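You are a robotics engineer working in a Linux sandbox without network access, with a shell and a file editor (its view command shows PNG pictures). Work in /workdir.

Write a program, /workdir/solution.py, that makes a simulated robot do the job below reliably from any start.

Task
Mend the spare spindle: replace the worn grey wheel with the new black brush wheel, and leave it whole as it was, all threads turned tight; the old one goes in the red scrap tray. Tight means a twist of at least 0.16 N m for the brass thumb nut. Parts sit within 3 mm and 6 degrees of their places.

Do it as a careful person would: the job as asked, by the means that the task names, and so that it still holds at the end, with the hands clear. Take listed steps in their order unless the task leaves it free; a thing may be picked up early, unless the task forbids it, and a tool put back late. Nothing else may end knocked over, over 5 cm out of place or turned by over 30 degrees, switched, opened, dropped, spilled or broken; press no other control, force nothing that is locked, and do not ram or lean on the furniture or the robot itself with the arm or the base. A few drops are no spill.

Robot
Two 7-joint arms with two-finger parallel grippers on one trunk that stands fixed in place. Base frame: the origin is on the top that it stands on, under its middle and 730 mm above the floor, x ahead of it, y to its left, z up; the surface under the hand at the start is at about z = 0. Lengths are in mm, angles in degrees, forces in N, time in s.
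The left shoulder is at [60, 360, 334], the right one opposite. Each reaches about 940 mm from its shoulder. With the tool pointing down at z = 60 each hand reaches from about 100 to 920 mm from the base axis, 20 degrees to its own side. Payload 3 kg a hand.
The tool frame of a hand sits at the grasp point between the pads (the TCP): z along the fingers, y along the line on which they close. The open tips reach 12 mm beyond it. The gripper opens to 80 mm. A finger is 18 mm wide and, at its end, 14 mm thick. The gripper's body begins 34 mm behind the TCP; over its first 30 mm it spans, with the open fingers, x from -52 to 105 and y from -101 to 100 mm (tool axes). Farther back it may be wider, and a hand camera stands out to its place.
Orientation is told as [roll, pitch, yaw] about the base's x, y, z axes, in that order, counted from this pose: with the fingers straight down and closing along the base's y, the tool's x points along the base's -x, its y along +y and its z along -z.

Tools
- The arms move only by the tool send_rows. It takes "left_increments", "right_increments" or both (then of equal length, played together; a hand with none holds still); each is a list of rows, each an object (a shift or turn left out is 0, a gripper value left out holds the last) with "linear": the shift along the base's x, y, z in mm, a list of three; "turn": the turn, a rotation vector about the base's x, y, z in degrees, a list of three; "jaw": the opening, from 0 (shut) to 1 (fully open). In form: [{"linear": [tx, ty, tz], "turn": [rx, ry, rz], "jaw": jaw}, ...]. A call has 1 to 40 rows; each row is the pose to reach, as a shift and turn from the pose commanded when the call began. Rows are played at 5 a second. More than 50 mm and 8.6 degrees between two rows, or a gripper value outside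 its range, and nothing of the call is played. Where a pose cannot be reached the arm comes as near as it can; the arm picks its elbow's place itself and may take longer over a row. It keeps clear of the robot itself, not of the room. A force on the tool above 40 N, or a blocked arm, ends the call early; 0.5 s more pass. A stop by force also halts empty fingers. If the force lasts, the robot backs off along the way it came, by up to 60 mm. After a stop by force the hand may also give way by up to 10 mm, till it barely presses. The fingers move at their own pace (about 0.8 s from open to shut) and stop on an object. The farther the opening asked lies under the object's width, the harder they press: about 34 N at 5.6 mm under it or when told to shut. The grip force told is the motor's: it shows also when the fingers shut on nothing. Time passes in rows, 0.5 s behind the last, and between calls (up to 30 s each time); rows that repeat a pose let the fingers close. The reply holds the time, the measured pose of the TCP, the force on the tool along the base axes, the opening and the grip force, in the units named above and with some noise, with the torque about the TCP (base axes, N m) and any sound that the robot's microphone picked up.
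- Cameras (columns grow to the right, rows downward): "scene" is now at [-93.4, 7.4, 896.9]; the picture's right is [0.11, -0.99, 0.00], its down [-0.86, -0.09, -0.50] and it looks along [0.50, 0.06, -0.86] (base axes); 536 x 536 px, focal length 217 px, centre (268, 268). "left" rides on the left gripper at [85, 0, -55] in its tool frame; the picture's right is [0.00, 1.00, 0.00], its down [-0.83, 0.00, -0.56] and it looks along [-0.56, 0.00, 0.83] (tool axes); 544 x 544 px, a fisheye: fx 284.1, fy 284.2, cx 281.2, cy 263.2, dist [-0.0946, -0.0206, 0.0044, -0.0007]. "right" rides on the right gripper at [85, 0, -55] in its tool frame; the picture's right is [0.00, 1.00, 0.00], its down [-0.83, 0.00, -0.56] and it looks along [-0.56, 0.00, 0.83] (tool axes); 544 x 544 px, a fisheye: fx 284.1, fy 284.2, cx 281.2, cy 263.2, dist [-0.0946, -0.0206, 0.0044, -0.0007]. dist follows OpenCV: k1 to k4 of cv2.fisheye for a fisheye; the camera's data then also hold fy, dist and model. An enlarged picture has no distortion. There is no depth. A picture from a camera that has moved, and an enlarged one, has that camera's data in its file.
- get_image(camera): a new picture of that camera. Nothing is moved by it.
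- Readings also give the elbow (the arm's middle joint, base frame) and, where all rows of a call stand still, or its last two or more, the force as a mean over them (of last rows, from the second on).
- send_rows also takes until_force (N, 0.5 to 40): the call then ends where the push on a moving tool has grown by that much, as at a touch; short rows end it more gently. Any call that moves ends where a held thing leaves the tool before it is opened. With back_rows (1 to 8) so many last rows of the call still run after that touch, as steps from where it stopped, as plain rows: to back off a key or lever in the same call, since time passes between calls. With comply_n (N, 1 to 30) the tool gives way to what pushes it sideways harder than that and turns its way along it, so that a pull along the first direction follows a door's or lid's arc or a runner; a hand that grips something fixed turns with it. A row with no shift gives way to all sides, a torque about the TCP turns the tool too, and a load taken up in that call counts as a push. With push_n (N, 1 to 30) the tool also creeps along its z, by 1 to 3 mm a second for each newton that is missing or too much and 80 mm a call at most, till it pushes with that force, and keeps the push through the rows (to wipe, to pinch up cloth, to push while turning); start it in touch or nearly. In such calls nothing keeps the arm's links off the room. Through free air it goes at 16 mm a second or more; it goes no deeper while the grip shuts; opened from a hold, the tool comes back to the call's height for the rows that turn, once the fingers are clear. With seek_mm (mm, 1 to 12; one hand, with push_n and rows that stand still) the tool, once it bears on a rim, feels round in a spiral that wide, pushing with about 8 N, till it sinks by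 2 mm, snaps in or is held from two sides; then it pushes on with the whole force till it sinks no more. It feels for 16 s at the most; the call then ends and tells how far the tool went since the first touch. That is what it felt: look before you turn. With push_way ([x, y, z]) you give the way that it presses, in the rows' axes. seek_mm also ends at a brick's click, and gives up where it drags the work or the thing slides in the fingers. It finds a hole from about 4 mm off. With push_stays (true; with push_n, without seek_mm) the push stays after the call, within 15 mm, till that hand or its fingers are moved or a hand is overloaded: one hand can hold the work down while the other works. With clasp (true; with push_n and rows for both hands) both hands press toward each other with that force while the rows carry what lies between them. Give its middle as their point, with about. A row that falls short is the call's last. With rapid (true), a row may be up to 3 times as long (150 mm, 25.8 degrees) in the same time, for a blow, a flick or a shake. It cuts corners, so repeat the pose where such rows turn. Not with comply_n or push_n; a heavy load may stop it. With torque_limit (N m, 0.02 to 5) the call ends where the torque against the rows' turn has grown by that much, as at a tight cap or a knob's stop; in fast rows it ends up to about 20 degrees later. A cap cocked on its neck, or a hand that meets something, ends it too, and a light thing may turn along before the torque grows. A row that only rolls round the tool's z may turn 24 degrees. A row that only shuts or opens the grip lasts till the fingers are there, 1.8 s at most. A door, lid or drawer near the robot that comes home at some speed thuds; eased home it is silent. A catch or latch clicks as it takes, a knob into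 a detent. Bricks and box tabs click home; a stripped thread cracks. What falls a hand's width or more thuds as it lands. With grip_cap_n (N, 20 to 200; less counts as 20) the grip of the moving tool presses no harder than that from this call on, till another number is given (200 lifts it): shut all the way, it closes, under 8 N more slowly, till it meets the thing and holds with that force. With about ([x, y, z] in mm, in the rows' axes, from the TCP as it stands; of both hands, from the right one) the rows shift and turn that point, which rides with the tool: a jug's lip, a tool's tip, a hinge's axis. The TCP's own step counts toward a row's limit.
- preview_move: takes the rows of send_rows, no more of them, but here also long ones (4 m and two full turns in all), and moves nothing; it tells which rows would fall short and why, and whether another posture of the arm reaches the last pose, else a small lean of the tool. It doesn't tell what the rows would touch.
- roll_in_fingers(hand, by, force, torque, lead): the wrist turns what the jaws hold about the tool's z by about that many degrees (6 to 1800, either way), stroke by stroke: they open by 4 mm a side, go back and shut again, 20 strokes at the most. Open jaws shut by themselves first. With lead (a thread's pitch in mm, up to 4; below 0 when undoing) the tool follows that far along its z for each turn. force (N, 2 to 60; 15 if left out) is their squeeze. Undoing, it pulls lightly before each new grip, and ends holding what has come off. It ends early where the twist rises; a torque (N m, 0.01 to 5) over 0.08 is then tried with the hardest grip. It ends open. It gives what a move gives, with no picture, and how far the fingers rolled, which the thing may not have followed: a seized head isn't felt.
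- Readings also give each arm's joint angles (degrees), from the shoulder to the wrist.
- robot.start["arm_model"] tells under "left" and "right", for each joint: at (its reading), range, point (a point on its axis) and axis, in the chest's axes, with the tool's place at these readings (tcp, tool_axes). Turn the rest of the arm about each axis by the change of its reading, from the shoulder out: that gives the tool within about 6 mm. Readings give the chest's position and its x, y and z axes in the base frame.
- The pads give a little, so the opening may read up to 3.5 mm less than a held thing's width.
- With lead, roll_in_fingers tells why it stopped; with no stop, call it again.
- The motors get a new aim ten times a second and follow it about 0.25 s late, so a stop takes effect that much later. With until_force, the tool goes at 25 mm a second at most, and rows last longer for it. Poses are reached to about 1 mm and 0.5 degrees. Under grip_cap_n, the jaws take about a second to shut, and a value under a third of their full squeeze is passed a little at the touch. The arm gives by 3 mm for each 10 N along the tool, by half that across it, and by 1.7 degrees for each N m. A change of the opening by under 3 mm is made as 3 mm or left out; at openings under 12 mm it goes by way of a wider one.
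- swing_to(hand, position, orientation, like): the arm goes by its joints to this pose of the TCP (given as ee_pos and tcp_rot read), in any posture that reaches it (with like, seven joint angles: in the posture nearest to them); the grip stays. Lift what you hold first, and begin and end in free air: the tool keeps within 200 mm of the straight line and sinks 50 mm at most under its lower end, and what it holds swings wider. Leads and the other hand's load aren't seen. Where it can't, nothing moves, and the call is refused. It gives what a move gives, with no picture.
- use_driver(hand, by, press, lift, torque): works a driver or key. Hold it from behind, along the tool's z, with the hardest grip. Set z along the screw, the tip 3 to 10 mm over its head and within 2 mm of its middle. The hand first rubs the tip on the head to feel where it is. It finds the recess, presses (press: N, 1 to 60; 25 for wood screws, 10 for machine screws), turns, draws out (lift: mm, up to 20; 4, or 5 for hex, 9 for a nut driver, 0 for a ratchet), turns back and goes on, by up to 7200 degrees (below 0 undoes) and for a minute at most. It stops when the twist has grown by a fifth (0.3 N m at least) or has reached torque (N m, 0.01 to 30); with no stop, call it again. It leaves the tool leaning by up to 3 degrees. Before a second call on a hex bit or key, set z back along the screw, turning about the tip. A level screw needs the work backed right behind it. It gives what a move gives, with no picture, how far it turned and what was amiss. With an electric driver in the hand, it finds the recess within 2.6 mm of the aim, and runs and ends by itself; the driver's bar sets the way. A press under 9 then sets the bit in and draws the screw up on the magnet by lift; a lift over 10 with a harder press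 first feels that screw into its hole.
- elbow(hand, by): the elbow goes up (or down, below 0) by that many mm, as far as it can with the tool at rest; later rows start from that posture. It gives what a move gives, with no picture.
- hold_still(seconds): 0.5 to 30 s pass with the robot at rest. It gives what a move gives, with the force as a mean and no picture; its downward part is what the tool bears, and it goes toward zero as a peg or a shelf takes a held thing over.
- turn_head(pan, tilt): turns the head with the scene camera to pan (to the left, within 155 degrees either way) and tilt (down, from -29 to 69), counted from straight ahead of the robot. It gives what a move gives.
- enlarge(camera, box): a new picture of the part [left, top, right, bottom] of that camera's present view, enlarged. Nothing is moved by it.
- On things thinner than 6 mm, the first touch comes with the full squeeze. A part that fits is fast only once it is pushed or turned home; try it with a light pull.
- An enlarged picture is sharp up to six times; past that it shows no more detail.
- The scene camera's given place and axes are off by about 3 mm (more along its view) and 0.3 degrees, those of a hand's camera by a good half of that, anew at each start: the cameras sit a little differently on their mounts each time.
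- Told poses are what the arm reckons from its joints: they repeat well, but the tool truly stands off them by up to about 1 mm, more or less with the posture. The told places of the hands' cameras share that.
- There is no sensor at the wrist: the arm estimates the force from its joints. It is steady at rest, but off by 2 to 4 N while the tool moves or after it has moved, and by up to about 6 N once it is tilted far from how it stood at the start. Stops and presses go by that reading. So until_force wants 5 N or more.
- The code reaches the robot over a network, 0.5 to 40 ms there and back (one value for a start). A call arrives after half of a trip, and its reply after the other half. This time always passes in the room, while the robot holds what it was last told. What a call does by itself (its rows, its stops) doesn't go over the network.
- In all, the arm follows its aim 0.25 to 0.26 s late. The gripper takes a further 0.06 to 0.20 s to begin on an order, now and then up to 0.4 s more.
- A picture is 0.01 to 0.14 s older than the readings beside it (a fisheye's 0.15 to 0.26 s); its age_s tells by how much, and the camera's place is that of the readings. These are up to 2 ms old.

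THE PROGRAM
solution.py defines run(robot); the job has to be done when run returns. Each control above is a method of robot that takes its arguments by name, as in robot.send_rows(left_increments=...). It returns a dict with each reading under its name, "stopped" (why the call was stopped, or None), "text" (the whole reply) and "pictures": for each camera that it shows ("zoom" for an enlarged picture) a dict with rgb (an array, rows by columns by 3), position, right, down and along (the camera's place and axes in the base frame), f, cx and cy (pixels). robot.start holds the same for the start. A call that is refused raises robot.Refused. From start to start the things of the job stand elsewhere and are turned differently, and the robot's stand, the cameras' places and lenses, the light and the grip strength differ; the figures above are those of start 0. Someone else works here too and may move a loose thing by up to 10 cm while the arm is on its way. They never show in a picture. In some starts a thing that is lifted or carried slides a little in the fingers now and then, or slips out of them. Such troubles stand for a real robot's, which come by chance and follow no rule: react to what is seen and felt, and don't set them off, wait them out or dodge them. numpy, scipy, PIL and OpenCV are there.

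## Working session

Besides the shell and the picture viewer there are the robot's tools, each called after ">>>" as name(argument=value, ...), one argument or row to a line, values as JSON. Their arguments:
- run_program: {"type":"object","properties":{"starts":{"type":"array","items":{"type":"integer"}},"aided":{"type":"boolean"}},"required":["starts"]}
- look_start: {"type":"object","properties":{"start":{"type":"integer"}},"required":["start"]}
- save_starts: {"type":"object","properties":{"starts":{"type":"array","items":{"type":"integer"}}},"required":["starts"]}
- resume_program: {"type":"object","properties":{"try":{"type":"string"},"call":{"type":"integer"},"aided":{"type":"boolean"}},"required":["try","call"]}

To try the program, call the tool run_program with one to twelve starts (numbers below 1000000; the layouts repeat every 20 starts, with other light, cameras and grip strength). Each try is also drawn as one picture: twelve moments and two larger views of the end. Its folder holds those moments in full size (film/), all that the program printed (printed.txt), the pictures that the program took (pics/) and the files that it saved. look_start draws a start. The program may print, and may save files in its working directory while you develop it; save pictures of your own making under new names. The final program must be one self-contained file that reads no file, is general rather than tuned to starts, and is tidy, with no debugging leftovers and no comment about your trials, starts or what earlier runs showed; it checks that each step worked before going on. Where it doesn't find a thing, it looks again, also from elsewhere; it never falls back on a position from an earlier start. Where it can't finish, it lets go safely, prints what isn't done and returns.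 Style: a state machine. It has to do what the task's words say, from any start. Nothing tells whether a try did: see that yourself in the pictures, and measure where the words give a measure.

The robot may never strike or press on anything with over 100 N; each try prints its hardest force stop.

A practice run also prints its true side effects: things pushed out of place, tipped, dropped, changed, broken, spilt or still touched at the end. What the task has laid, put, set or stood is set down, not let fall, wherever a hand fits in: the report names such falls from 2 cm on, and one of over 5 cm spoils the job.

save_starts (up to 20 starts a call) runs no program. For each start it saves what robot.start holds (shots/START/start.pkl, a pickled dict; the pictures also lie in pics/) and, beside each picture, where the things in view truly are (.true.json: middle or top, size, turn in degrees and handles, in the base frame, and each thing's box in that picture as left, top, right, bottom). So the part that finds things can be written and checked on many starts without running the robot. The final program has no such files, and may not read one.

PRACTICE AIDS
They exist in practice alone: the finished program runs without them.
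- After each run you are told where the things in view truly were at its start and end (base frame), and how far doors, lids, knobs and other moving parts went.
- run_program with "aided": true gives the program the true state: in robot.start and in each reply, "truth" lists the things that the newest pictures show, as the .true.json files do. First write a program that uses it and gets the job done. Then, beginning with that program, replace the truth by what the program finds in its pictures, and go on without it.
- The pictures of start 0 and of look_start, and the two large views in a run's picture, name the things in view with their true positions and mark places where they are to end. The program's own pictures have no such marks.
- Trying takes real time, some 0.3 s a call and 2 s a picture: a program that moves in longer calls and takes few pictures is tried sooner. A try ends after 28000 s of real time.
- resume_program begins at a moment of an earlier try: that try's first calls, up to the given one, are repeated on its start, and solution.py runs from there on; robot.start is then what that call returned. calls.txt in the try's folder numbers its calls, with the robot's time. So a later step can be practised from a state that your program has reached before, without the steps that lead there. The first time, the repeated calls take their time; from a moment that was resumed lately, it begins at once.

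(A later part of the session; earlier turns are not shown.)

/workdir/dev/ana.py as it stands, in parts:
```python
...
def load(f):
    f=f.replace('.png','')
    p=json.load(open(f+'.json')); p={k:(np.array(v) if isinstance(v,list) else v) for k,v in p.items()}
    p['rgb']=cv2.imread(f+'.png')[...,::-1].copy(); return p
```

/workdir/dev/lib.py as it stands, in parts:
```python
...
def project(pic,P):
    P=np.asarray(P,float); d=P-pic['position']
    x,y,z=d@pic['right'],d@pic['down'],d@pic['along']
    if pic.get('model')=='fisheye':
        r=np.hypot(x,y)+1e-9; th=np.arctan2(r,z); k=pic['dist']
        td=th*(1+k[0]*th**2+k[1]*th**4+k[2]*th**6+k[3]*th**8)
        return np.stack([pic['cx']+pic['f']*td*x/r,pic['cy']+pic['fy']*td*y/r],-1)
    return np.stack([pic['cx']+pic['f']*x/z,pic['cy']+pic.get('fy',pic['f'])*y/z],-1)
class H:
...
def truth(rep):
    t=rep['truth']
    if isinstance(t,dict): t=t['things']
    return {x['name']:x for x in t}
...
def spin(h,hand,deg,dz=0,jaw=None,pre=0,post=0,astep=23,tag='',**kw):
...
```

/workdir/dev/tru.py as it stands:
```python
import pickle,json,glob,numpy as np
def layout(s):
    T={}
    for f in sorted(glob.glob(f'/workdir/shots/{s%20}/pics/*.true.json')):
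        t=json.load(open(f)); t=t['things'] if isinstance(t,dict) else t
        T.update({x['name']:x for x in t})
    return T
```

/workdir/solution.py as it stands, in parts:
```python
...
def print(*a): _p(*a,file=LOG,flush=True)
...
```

```bash
cd /workdir && f(){ sed -e 's/np.float64//g' -e 's/ q \[[^]]*\]//' -e 's/ ff [0-9.-]*//' -e 's/stop None//' -e 's/stopped: None//' -e "s/\['taken'\]//" -e 's/ rot \[[^,]*,[^,]*,/ yaw/' $1; }; for s in 1 2 3; do echo == $s; f runs/011_start$s/log.txt | grep -v '^back\|^shut\|^small\|^undo[1-6]\|^do[0-3]\|^\["stopped' | cut -c1-190 | awk 'NR>5' | grep -v "^\[\]$" | awk '!(/brass/ && prev ~ /brass/) {print} {prev=$0}'; done
```

```text
== 1
undo0 t 21.2 pos [285.0, 4.5, 171.6] yaw 29.9] F [-0.5, 0.1, 1.6] T [-0.01, -0.08, 0.1] w 35.6 
undo7 t 74.7 pos [285.1, 4.9, 178.2] yaw 30.1] F [0.2, 0.4, 1.8] T [-0.07, 0.01, 0.01] w 35.6 
pull t 76.1 pos [284.8, 5.0, 182.3] yaw 29.9] F [-1.1, 0.4, -0.7] T [-0.14, -0.06, -0.03] w 35.6 
 t 76.8 pos [284.5, 5.2, 199.8] yaw 29.9] F [-0.1, 0.1, 0.3] T [0.0, -0.11, -0.01] w 35.6 
       brass thumb nut ([285.0, 6.0, 195.0], -89.0, 0, [186.0, 204.0]) 
 t 77.5 pos [285.9, 5.1, 189.9] yaw 29.9] F [-1.0, -0.4, 1.7] T [0.02, -0.18, 0.04] w 35.6 
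touch t 80.6 pos [285.8, 5.0, 178.7] yaw 29.9] F [-1.5, 0.8, 2.6] T [-0.07, -0.11, 0.02] w 35.6 stop stopped in row 13 (left hand): the force on the tool changed by as muc
       brass thumb nut ([285.0, 5.0, 174.0], -91.0, 0, [165.0, 182.0]) 
start t 85.7 pos [284.3, 5.2, 177.4] yaw 119.6] F [-7.9, 2.9, 6.2] T [0.01, -0.1, -0.03] w 35.6 
       brass thumb nut ([285.0, 5.0, 173.0], -1.0, 0, [164.0, 181.0]) 
pull t 87.1 pos [284.3, 5.2, 177.4] yaw 119.4] F [-3.5, -1.2, 1.8] T [0.03, -0.08, -0.04] w 35.6 stop stopped in row 4 (left hand): the force on the tool changed by as much
 t 87.8 pos [284.3, 5.2, 177.4] yaw 119.4] F [-3.7, -1.3, 1.7] T [0.02, -0.11, -0.03] w 35.6 
       brass thumb nut ([285.0, 5.0, 171.0], 88.0, 0, [163.0, 180.0]) 
do4 t 131.8 pos [284.4, 5.3, 171.6] yaw 119.6] F [-7.0, 0.9, 3.9] T [0.1, -0.05, 0.08] w 35.3 
       brass thumb nut ([285.0, 5.0, 166.0], 84.0, 0, [157.0, 174.0]) 
do5 t 140.4 pos [284.4, 5.0, 170.3] yaw 119.7] F [-5.9, -0.7, 1.6] T [-0.02, -0.05, -0.09] w 35.3 
       brass thumb nut ([285.0, 5.0, 165.0], 173.0, 0, [156.0, 173.0]) 
do6 t 147.8 pos [285.1, 3.7, 170.1] yaw -69.2] F [-0.1, 0.6, 2.0] T [0.0, 0.07, 0.04] w 35.6 stop stopped in row 6 (left hand): the torque grew by the amount asked; the
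['stopped in row 6 (left hand): the torque grew by the amount asked; the commanded pose is now the measured one']
       brass thumb nut ([285.0, 5.0, 164.0], 84.0, 0, [156.0, 173.0]) 
still t 149.4 pos [285.1, 3.7, 170.1] yaw -69.2] F [0.0, 1.2, 1.8] T [0.03, 0.07, 0.03] w 35.6 
roll t 162.0 pos [284.8, 3.4, 170.0] yaw -84.9] F [-0.6, 0.6, 0.7] T [-0.09, -0.03, 0.17] w 54.6 stop the twist at the wrist rose to the torque asked for
['fingers rolled: 2.0', 'strokes: 2', 'stopped: the twist at the wrist rose to the torque asked for']
       brass thumb nut ([285.0, 5.0, 164.0], 79.0, 0, [156.0, 173.0]) 
 t 163.8 pos [284.8, 3.4, 170.0] yaw -84.9] F [-0.7, 0.5, 0.7] T [-0.07, -0.06, 0.14] w 79.5 
 t 165.3 pos [285.5, 5.6, 330.2] yaw -84.9] F [-1.3, -0.3, 0.2] T [-0.04, -0.23, 0.01] w 79.5 
== 2
undo0 t 21.4 pos [235.6, -44.8, 170.8] yaw 30.2] F [1.6, -1.3, 0.3] T [0.05, -0.09, -0.03] w 35.5 
undo7 t 75.0 pos [235.1, -44.9, 177.9] yaw 30.0] F [-1.7, 0.7, 2.2] T [0.08, -0.16, -0.08] w 35.5 
pull t 76.3 pos [235.0, -44.9, 182.3] yaw 29.9] F [-1.2, 0.2, -0.3] T [-0.02, -0.16, 0.03] w 35.5 
 t 77.0 pos [234.8, -45.1, 199.1] yaw 29.9] F [0.5, 0.4, -0.1] T [0.01, 0.16, -0.1] w 35.5 
       brass thumb nut ([235.0, -45.0, 195.0], -88.0, 0, [186.0, 204.0]) 
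 t 77.8 pos [236.6, -45.5, 189.7] yaw 29.9] F [-0.4, 0.8, 1.0] T [-0.1, -0.05, 0.0] w 35.5 
touch t 81.0 pos [236.3, -44.4, 178.1] yaw 29.9] F [-0.4, 0.5, 1.3] T [-0.08, 0.1, 0.04] w 35.5 stop stopped in row 13 (left hand): the force on the tool changed by as muc
       brass thumb nut ([235.0, -45.0, 174.0], -93.0, 0, [165.0, 182.0]) 
start t 86.1 pos [234.6, -44.0, 176.7] yaw 119.7] F [-9.6, 4.6, 4.1] T [-0.03, -0.12, -0.18] w 35.5 
       brass thumb nut ([235.0, -45.0, 173.0], -3.0, 0, [164.0, 181.0]) 
pull t 87.5 pos [234.6, -44.0, 176.7] yaw 119.4] F [-4.6, -0.3, 1.9] T [0.01, -0.18, -0.1] w 35.5 stop stopped in row 4 (left hand): the force on the tool changed by as much
 t 88.3 pos [234.6, -44.0, 176.7] yaw 119.5] F [-7.9, 2.3, 4.3] T [0.17, -0.23, -0.09] w 35.5 
       brass thumb nut ([235.0, -45.0, 171.0], 86.0, 0, [163.0, 180.0]) 
do4 t 134.0 pos [234.6, -43.8, 170.3] yaw 119.5] F [-10.9, 3.3, 0.7] T [-0.05, -0.17, -0.07] w 34.6 
       brass thumb nut ([235.0, -45.0, 166.0], 75.0, 0, [157.0, 174.0]) 
do5 t 144.0 pos [234.6, -43.6, 169.5] yaw 119.9] F [-9.5, 6.2, 4.0] T [-0.18, 0.13, -0.03] w 34.6 
       brass thumb nut ([235.0, -45.0, 165.0], 165.0, 0, [156.0, 173.0]) 
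do6 t 151.1 pos [236.3, -46.9, 169.6] yaw -60.9] F [-1.6, -2.0, 1.3] T [-0.14, -0.05, -0.14] w 34.6 stop stopped in row 6 (left hand): the torque grew by the amount asked; the
['stopped in row 6 (left hand): the torque grew by the amount asked; the commanded pose is now the measured one']
       brass thumb nut ([235.0, -45.0, 164.0], 74.0, 0, [156.0, 173.0]) 
still t 152.7 pos [236.3, -46.9, 169.6] yaw -60.9] F [-0.8, -2.3, 1.2] T [-0.12, -0.05, -0.16] w 34.6 
roll t 164.4 pos [236.2, -47.1, 169.3] yaw -64.8] F [-0.2, 0.4, 0.6] T [-0.03, 0.01, -0.11] w 52.8 stop the twist at the wrist rose to the torque asked for
['fingers rolled: 2.0', 'strokes: 2', 'stopped: the twist at the wrist rose to the torque asked for']
       brass thumb nut ([235.0, -45.0, 164.0], 71.0, 0, [156.0, 173.0]) 
 t 166.2 pos [236.2, -47.1, 169.3] yaw -65.3] F [-0.9, 1.0, 0.5] T [-0.04, -0.06, -0.08] w 79.7 
 t 167.7 pos [234.4, -45.0, 329.8] yaw -65.3] F [-0.2, 0.0, 1.6] T [-0.11, -0.09, -0.17] w 79.7 
== 3
undo0 t 20.3 pos [284.8, -145.1, 171.4] yaw 30.1] F [0.9, -0.7, 0.1] T [0.17, 0.18, 0.02] w 35.4 
undo7 t 73.8 pos [285.3, -145.0, 178.3] yaw 30.1] F [0.9, -0.4, 1.0] T [-0.01, 0.11, 0.08] w 35.4 
pull t 75.1 pos [285.2, -145.0, 182.8] yaw 29.9] F [0.5, 0.1, -1.4] T [0.03, 0.0, 0.05] w 35.4 
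 t 75.8 pos [284.5, -144.8, 199.6] yaw 29.9] F [0.4, -0.5, -0.8] T [0.12, 0.03, -0.04] w 35.4 
       brass thumb nut ([285.0, -145.0, 195.0], -89.0, 0, [187.0, 204.0]) 
 t 76.6 pos [288.2, -144.2, 189.8] yaw 29.9] F [0.2, -0.6, -0.4] T [0.02, 0.02, 0.23] w 35.4 
touch t 80.1 pos [288.5, -145.2, 178.3] yaw 29.9] F [1.4, 0.6, 1.3] T [0.02, 0.04, 0.27] w 35.4 stop stopped in row 14 (left hand): the force on the tool changed by as muc
       brass thumb nut ([288.0, -145.0, 174.0], -89.0, 0, [166.0, 183.0]) 
start t 85.3 pos [285.5, -146.0, 178.2] yaw 119.5] F [-4.2, -1.6, 2.1] T [-0.02, -0.04, 0.05] w 35.4 
       brass thumb nut ([285.0, -145.0, 174.0], 3.0, 0, [165.0, 182.0]) 
pull t 86.6 pos [285.5, -146.0, 178.2] yaw 119.3] F [-1.6, -2.7, 1.4] T [0.0, 0.0, 0.02] w 35.4 stop stopped in row 4 (left hand): the force on the tool changed by as much
 t 87.3 pos [285.5, -146.0, 178.2] yaw 119.3] F [-4.2, -1.5, 2.0] T [-0.02, -0.04, 0.04] w 35.4 
       brass thumb nut ([285.0, -145.0, 172.0], 104.0, 0, [164.0, 181.0]) 
do4 t 131.5 pos [283.6, -142.8, 172.1] yaw 119.3] F [-12.4, 8.3, 2.3] T [0.09, -0.28, 0.0] w 34.5 
       brass thumb nut ([285.0, -145.0, 167.0], 104.0, 0, [159.0, 176.0]) 
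do5 t 140.5 pos [284.0, -143.1, 170.8] yaw 119.7] F [-10.9, 8.4, 1.4] T [0.03, -0.1, 0.01] w 34.5 
       brass thumb nut ([285.0, -145.0, 166.0], -165.0, 0, [157.0, 174.0]) 
do6 t 149.8 pos [282.7, -146.1, 170.1] yaw -154.2] F [0.8, -1.5, 0.4] T [0.17, 0.22, 0.11] w 34.5 stop stopped in row 9 (left hand): the torque grew by the amount asked; the
['stopped in row 9 (left hand): the torque grew by the amount asked; the commanded pose is now the measured one']
       brass thumb nut ([285.0, -145.0, 165.0], 10.0, 0, [156.0, 173.0]) 
still t 151.3 pos [282.7, -146.1, 170.1] yaw -154.2] F [1.4, -1.9, 0.5] T [0.15, 0.21, 0.06] w 34.5 
roll t 158.5 pos [283.9, -143.5, 170.1] yaw 116.0] F [1.1, -0.4, 0.6] T [0.07, 0.1, 0.01] w 53.6 
['fingers rolled: 90.0', 'strokes: 2']
       brass thumb nut ([285.0, -145.0, 165.0], -79.0, 0, [156.0, 173.0]) 
 t 160.2 pos [283.9, -143.5, 170.0] yaw 116.0] F [1.0, -0.4, 0.4] T [0.06, 0.09, 0.02] w 79.5 
 t 161.5 pos [285.1, -144.7, 329.8] yaw 116.0] F [0.4, -0.1, -0.8] T [-0.04, -0.02, 0.03] w 79.5 
```

```bash
cd /workdir && tail -16 runs/011_start1/calls.txt; cat > dev/e9.py <<'E'
def extra(rep): return [l for l in rep['text'].split('\n') if not l.startswith(('left_','right_','chest','head','clock','left joints','right joints','taken'))]
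def run(robot):
    h=H(robot); L='left'; h.show=lambda rep,hh,tag='':setattr(h,'last',rep)
    def line(r,tag):
        t=truth(robot.get_image(camera=L)).get('brass thumb nut')
        print(tag,'yaw',r['left_tcp_rot'][2],'Tz',r['left_torque'][2],'Fz',r['left_ft_force'][2],'w',r['left_width'],'ff',r['left_finger_force'],'nut',t['yaw'],t['centre'][2],extra(r))
    line(robot.start,'s')
    line(spin(h,L,-60,dz=-.25,astep=10),'a')
    for k in range(22): line(spin(h,L,-3,post=2),k)
    for tq in(0.3,0.5,0.8,1.2,2,3):
        line(robot.roll_in_fingers(hand=L,by=60,torque=tq,lead=1.5),'roll %s'%tq)
E
cat dev/lib.py dev/e9.py > solution.py
```

```text
60 128.9 s send_rows
61 131.8 s send_rows
62 131.8 s get_image
63 135.8 s send_rows
64 137.5 s send_rows
65 140.4 s send_rows
66 140.5 s get_image
67 144.4 s send_rows
68 146.1 s send_rows
69 147.8 s send_rows
70 147.8 s get_image
71 149.4 s hold_still
72 162.0 s roll_in_fingers
73 162.1 s get_image
74 163.8 s send_rows
75 165.3 s send_rows
```

>>> resume_program(
  try="011_start1",
  call=68,
  aided=true,
)

```text
start 1: the program ran to its end; ended at 245 s after 59 calls; force stops 0; side effects: none; picture: runs/012_start1/film.png
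truly, at the start (base frame, mm): black brush wheel middle [191.0, -198.0, 15.0], turned -28.0 degrees; brown brush wheel middle [285.0, 5.0, 85.0], turned -90.0 degrees; calico mop middle [285.0, 5.0, 131.0], turned -90.0 degrees; clamp flange middle [285.0, 5.0, 151.0], turned -90.0 degrees; brass thumb nut middle [285.0, 5.0, 164.0], turned -90.0 degrees; worn grey wheel middle [285.0, 5.0, 55.0], turned -90.0 degrees; spindle scrap top [375.0, 335.0, 4.0], turned -90.0 degrees; leaflet middle [567.0, -142.0, 133.0], turned -74.0 degrees; red scrap tray middle [375.0, 335.0, 15.0], turned -90.0 degrees
truly, at the end (base frame, mm): black brush wheel middle [191.0, -198.0, 15.0], turned -28.0 degrees; brown brush wheel middle [285.0, 5.0, 85.0], turned -90.0 degrees; calico mop middle [285.0, 5.0, 131.0], turned -90.0 degrees; clamp flange middle [285.0, 5.0, 151.0], turned -90.0 degrees; brass thumb nut middle [285.0, 5.0, 164.0], turned 74.0 degrees; worn grey wheel middle [285.0, 5.0, 55.0], turned -90.0 degrees; spindle scrap top [375.0, 335.0, 4.0], turned -90.0 degrees; leaflet middle [567.0, -142.0, 133.0], turned -74.0 degrees; red scrap tray middle [375.0, 335.0, 15.0], turned -90.0 degrees
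s yaw 30.3 Tz 0.03 Fz 0.5 w 35.3 ff 33.8 nut 172.0 165.0 []
a yaw -30.2 Tz 0.05 Fz 1.3 w 35.3 ff 34.1 nut 112.0 164.0 []
0 yaw -33.1 Tz 0.17 Fz 1.0 w 35.3 ff 33.6 nut 109.0 164.0 []
1 yaw -36.2 Tz 0.04 Fz 0.7 w 35.3 ff 34.0 nut 106.0 164.0 []
2 yaw -39.0 Tz -0.03 Fz 1.1 w 35.3 ff 34.5 nut 103.0 164.0 []
3 yaw -42.3 Tz 0.05 Fz 1.4 w 35.3 ff 33.8 nut 100.0 164.0 []
4 yaw -45.0 Tz 0.13 Fz 2.0 w 35.3 ff 33.8 nut 97.0 164.0 []
5 yaw -48.0 Tz 0.14 Fz 1.9 w 35.3 ff 33.8 nut 94.0 164.0 []
6 yaw -51.1 Tz 0.19 Fz 1.3 w 35.3 ff 34.3 nut 91.0 164.0 []
7 yaw -54.0 Tz 0.19 Fz 1.4 w 35.3 ff 33.7 nut 88.0 164.0 []
8 yaw -56.9 Tz 0.22 Fz 1.2 w 35.3 ff 34.3 nut 85.0 164.0 []
9 yaw -60.0 Tz 0.22 Fz 2.2 w 35.3 ff 33.4 nut 82.0 164.0 []
10 yaw -62.7 Tz 0.39 Fz 1.4 w 35.3 ff 34.3 nut 79.0 164.0 []
11 yaw -65.8 Tz 0.32 Fz 1.6 w 35.3 ff 34.3 nut 76.0 164.0 []
12 yaw -68.8 Tz 0.25 Fz 1.0 w 35.3 ff 34.3 nut 73.0 164.0 []
13 yaw -71.4 Tz 0.4 Fz 1.4 w 35.3 ff 33.9 nut 73.0 164.0 []
14 yaw -74.7 Tz 0.27 Fz 1.3 w 35.6 ff 34.5 nut 73.0 164.0 []
15 yaw -77.7 Tz 0.14 Fz 2.3 w 35.6 ff 34.3 nut 73.0 164.0 []
16 yaw -80.9 Tz 0.13 Fz 1.8 w 35.3 ff 34.1 nut 73.0 164.0 []
17 yaw -84.2 Tz 0.1 Fz 1.1 w 35.3 ff 34.0 nut 73.0 164.0 []
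18 yaw -87.3 Tz 0.09 Fz 1.2 w 35.0 ff 34.9 nut 74.0 164.0 []
19 yaw -90.3 Tz -0.04 Fz 0.7 w 34.4 ff 33.6 nut 74.0 164.0 []
20 yaw -92.1 Tz 0.63 Fz 0.9 w 34.4 ff 33.6 nut 73.0 164.0 []
21 yaw -95.2 Tz 0.58 Fz 0.8 w 35.0 ff 34.4 nut 73.0 164.0 []
roll 0.3 yaw -123.7 Tz 0.08 Fz 1.3 w 53.8 ff 0.0 nut 74.0 164.0 ['fingers rolled: 23.0', 'strokes: 2', 'stopped: the twist at the wrist rose to the torque asked for']
roll 0.5 yaw 176.2 Tz -0.02 Fz 0.9 w 53.8 ff 0.1 nut 74.0 164.0 ['fingers rolled: 60.0', 'strokes: 1']
roll 0.8 yaw 116.5 Tz -0.04 Fz 1.3 w 53.8 ff 0.0 nut 74.0 164.0 ['fingers rolled: 60.0', 'strokes: 1']
roll 1.2 yaw 117.7 Tz -0.04 Fz 0.7 w 53.8 ff 0.1 nut 74.0 164.0 ['fingers rolled: 60.0', 'strokes: 1']
roll 2 yaw 119.0 Tz 0.1 Fz 1.1 w 53.5 ff 0.0 nut 74.0 164.0 ['fingers rolled: 60.0', 'strokes: 1']
roll 3 yaw 119.8 Tz -0.04 Fz 1.0 w 52.6 ff 0.0 nut 74.0 164.0 ['fingers rolled: 60.0', 'strokes: 1']
```

```bash
cd /workdir && python3 - <<'E'
import sys,glob; sys.path.insert(0,'/workdir/dev')
from tru import *; from ana import *
np.set_printoptions(precision=2,suppress=True,linewidth=200)
def ring(p,c,z,r0,r1):
    a=np.linspace(0,6.28,60); r=np.linspace(r0,r1,5)[:,None]
    P=np.stack([c[0]+r*np.cos(a),c[1]+r*np.sin(a),z+0*r*a],-1).reshape(-1,3); uv=project(p,P).round().astype(int)
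    ok=(uv>=0).all(1)&(uv<p['rgb'].shape[0]).all(1)
    if ok.mean()<.7: return np.full(3,np.nan)
    return np.median(p['rgb'][uv[ok,1],uv[ok,0]],0)
def ch(c): c=np.log(c+3.); return np.array([c[0]-c[1],c[2]-c[1],c[1]])
for s in(0,1,3,5,6,7,9,10,12,14,17,19):
    fs=sorted(glob.glob(f'/workdir/runs/010_start{s}/pics/*.png'))[3:]; T=layout(s)
    sp=T['brass thumb nut']['centre']; b=T['black brush wheel']['centre']; tr_=T['spindle scrap']['top']; lf=np.array(T['leaflet']['centre'])
    for i in (2,3):
        p=load(fs[i]); t=ch(ring(p,b,0,60,75)); 
        print(s,i,'tab',t,'hub',ch(ring(p,b,30,10,18))-t,'blk',ch(ring(p,b,18,30,45))-t,'mop',ch(ring(p,sp,134,38,46))-t,'nut',ch(ring(p,sp,172.6,9,15))-t,'leaf',ch(ring(p,lf-[30,0,0],133,10,60))-t)
    p=load(fs[1]); t=ch(ring(p,tr_,0,125,140)); print('    tab',t,'tray',ch(ring(p,tr_,4,10,60))-t)
E
```

```text
0 2 tab [-0.06 -0.18  4.73] hub [ 0.33 -0.27  0.2 ] blk [ 0.13  0.14 -0.99] mop [0.13 0.04 0.58] nut [ 0.31 -0.82  0.5 ] leaf [0.12 0.07 0.43]
0 3 tab [-0.1  -0.2   4.58] hub [ 0.34 -0.27  0.3 ] blk [ 0.15  0.15 -0.95] mop [0.14 0.04 0.38] nut [ 0.39 -1.1  -0.24] leaf [0.11 0.1  0.08]
    tab [-0.08 -0.18  4.96] tray [ 0.83  0.08 -0.42]
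1 2 tab [-0.12 -0.1   4.75] hub [ 0.34 -0.25  0.21] blk [ 0.14  0.12 -1.04] mop [nan nan nan] nut [nan nan nan] leaf [0.13 0.04 0.21]
1 3 tab [-0.15 -0.18  4.71] hub [ 0.37 -0.26  0.24] blk [ 0.17  0.15 -0.93] mop [0.17 0.06 0.44] nut [ 0.41 -1.05 -0.3 ] leaf [0.15 0.08 0.42]
    tab [-0.12 -0.09  5.04] tray [ 0.82  0.07 -0.43]
3 2 tab [-0.14 -0.17  4.64] hub [ 0.37 -0.28  0.18] blk [ 0.14  0.14 -1.01] mop [0.17 0.06 0.6 ] nut [ 0.37 -0.92  0.18] leaf [0.15 0.09 0.42]
3 3 tab [-0.09 -0.2   4.98] hub [ 0.35 -0.26  0.22] blk [ 0.15  0.12 -0.93] mop [0.16 0.03 0.28] nut [ 0.4  -1.06 -0.36] leaf [0.14 0.1  0.08]
    tab [-0.12 -0.14  4.95] tray [ 0.8   0.09 -0.43]
5 2 tab [-0.1  -0.17  4.84] hub [ 0.32 -0.25  0.25] blk [ 0.14  0.11 -0.99] mop [nan nan nan] nut [nan nan nan] leaf [0.13 0.05 0.28]
5 3 tab [-0.06 -0.2   4.61] hub [ 0.31 -0.29  0.23] blk [ 0.06  0.02 -0.87] mop [0.09 0.02 0.52] nut [ 0.34 -1.11 -0.27] leaf [0.09 0.07 0.45]
    tab [-0.1  -0.17  5.05] tray [ 0.82  0.08 -0.46]
6 2 tab [-0.11 -0.17  4.64] hub [ 0.38 -0.22 -0.66] blk [ 0.14  0.12 -0.91] mop [0.14 0.05 0.51] nut [ 0.3  -0.74  0.05] leaf [0.13 0.07 0.33]
6 3 tab [-0.06 -0.19  4.73] hub [ 0.31 -0.28  0.23] blk [ 0.08  0.07 -0.9 ] mop [0.11 0.05 0.35] nut [ 0.36 -1.09 -0.28] leaf [0.09 0.09 0.46]
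    tab [-0.11 -0.16  4.92] tray [ 0.83  0.07 -0.44]
7 2 tab [-0.11 -0.16  4.67] hub [ 0.32 -0.25  0.19] blk [ 0.11  0.08 -1.01] mop [0.14 0.   0.61] nut [ 0.25 -0.69  0.7 ] leaf [0.13 0.02 0.03]
7 3 tab [-0.11 -0.15  4.79] hub [ 0.35 -0.29  0.18] blk [ 0.09  0.13 -0.92] mop [0.14 0.05 0.47] nut [ 0.37 -1.07 -0.43] leaf [0.12 0.07 0.23]
    tab [-0.12 -0.16  4.98] tray [ 0.72  0.09 -0.34]
9 2 tab [-0.03 -0.23  4.86] hub [ 0.3  -0.22  0.24] blk [ 0.15  0.11 -1.04] mop [nan nan nan] nut [nan nan nan] leaf [0.12 0.06 0.21]
9 3 tab [-0.02 -0.25  4.84] hub [ 0.35 -0.28  0.14] blk [ 0.14  0.13 -1.03] mop [0.13 0.06 0.45] nut [ 0.38 -1.05 -0.44] leaf [0.12 0.1  0.37]
    tab [-0.03 -0.23  5.08] tray [ 0.75  0.07 -0.38]
10 2 tab [-0.12 -0.17  4.6 ] hub [ 0.38 -0.28  0.09] blk [ 0.15  0.13 -1.01] mop [0.15 0.04 0.71] nut [ 0.34 -0.9   0.39] leaf [0.14 0.08 0.45]
10 3 tab [-0.12 -0.2   4.75] hub [ 0.27  0.07 -0.88] blk [ 0.16  0.08 -0.92] mop [0.15 0.06 0.39] nut [ 0.39 -1.07 -0.44] leaf [0.14 0.1  0.56]
    tab [-0.09 -0.15  5.02] tray [ 0.75  0.08 -0.39]
12 2 tab [-0.06 -0.22  4.71] hub [ 0.34 -0.26  0.15] blk [ 0.14  0.13 -1.03] mop [nan nan nan] nut [nan nan nan] leaf [nan nan nan]
12 3 tab [-0.09 -0.23  4.71] hub [ 0.37 -0.27  0.21] blk [ 0.17  0.13 -0.91] mop [0.17 0.04 0.41] nut [ 0.42 -1.09 -0.45] leaf [0.15 0.11 0.55]
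    tab [-0.05 -0.22  4.82] tray [ 0.89  0.05 -0.53]
14 2 tab [-0.11 -0.21  4.86] hub [ 0.33 -0.25  0.2 ] blk [ 0.13  0.14 -1.01] mop [0.13 0.06 0.54] nut [ 0.16 -0.43  0.61] leaf [0.12 0.08 0.3 ]
14 3 tab [-0.03 -0.24  4.85] hub [ 0.3  -0.26  0.24] blk [ 0.16 -0.13 -0.72] mop [0.11 0.05 0.44] nut [ 0.35 -1.06 -0.37] leaf [0.09 0.1  0.48]
    tab [-0.11 -0.2   4.96] tray [ 0.86  0.08 -0.49]
17 2 tab [-0.04 -0.19  4.44] hub [ 0.38 -0.25  0.22] blk [ 0.16  0.13 -1.01] mop [0.15 0.05 0.89] nut [ 0.33 -0.87  0.72] leaf [0.14 0.05 0.28]
17 3 tab [-0.06 -0.17  4.64] hub [ 0.36 -0.28  0.26] blk [ 0.13  0.08 -0.79] mop [0.12 0.02 0.39] nut [ 0.39 -1.09 -0.55] leaf [0.13 0.07 0.41]
    tab [-0.03 -0.19  4.96] tray [ 0.75  0.09 -0.34]
19 2 tab [-0.04 -0.22  4.87] hub [ 0.34 -0.31  0.14] blk [ 0.12  0.12 -0.94] mop [0.12 0.05 0.56] nut [ 0.31 -0.82  0.3 ] leaf [0.12 0.07 0.28]
19 3 tab [-0.07 -0.2   4.72] hub [ 0.36 -0.28  0.22] blk [ 0.16  0.13 -0.93] mop [0.17 0.03 0.34] nut [ 0.39 -1.15 -0.48] leaf [ 0.14  0.1  -0.05]
    tab [-0.05 -0.22  5.06] tray [ 0.75  0.08 -0.36]
```

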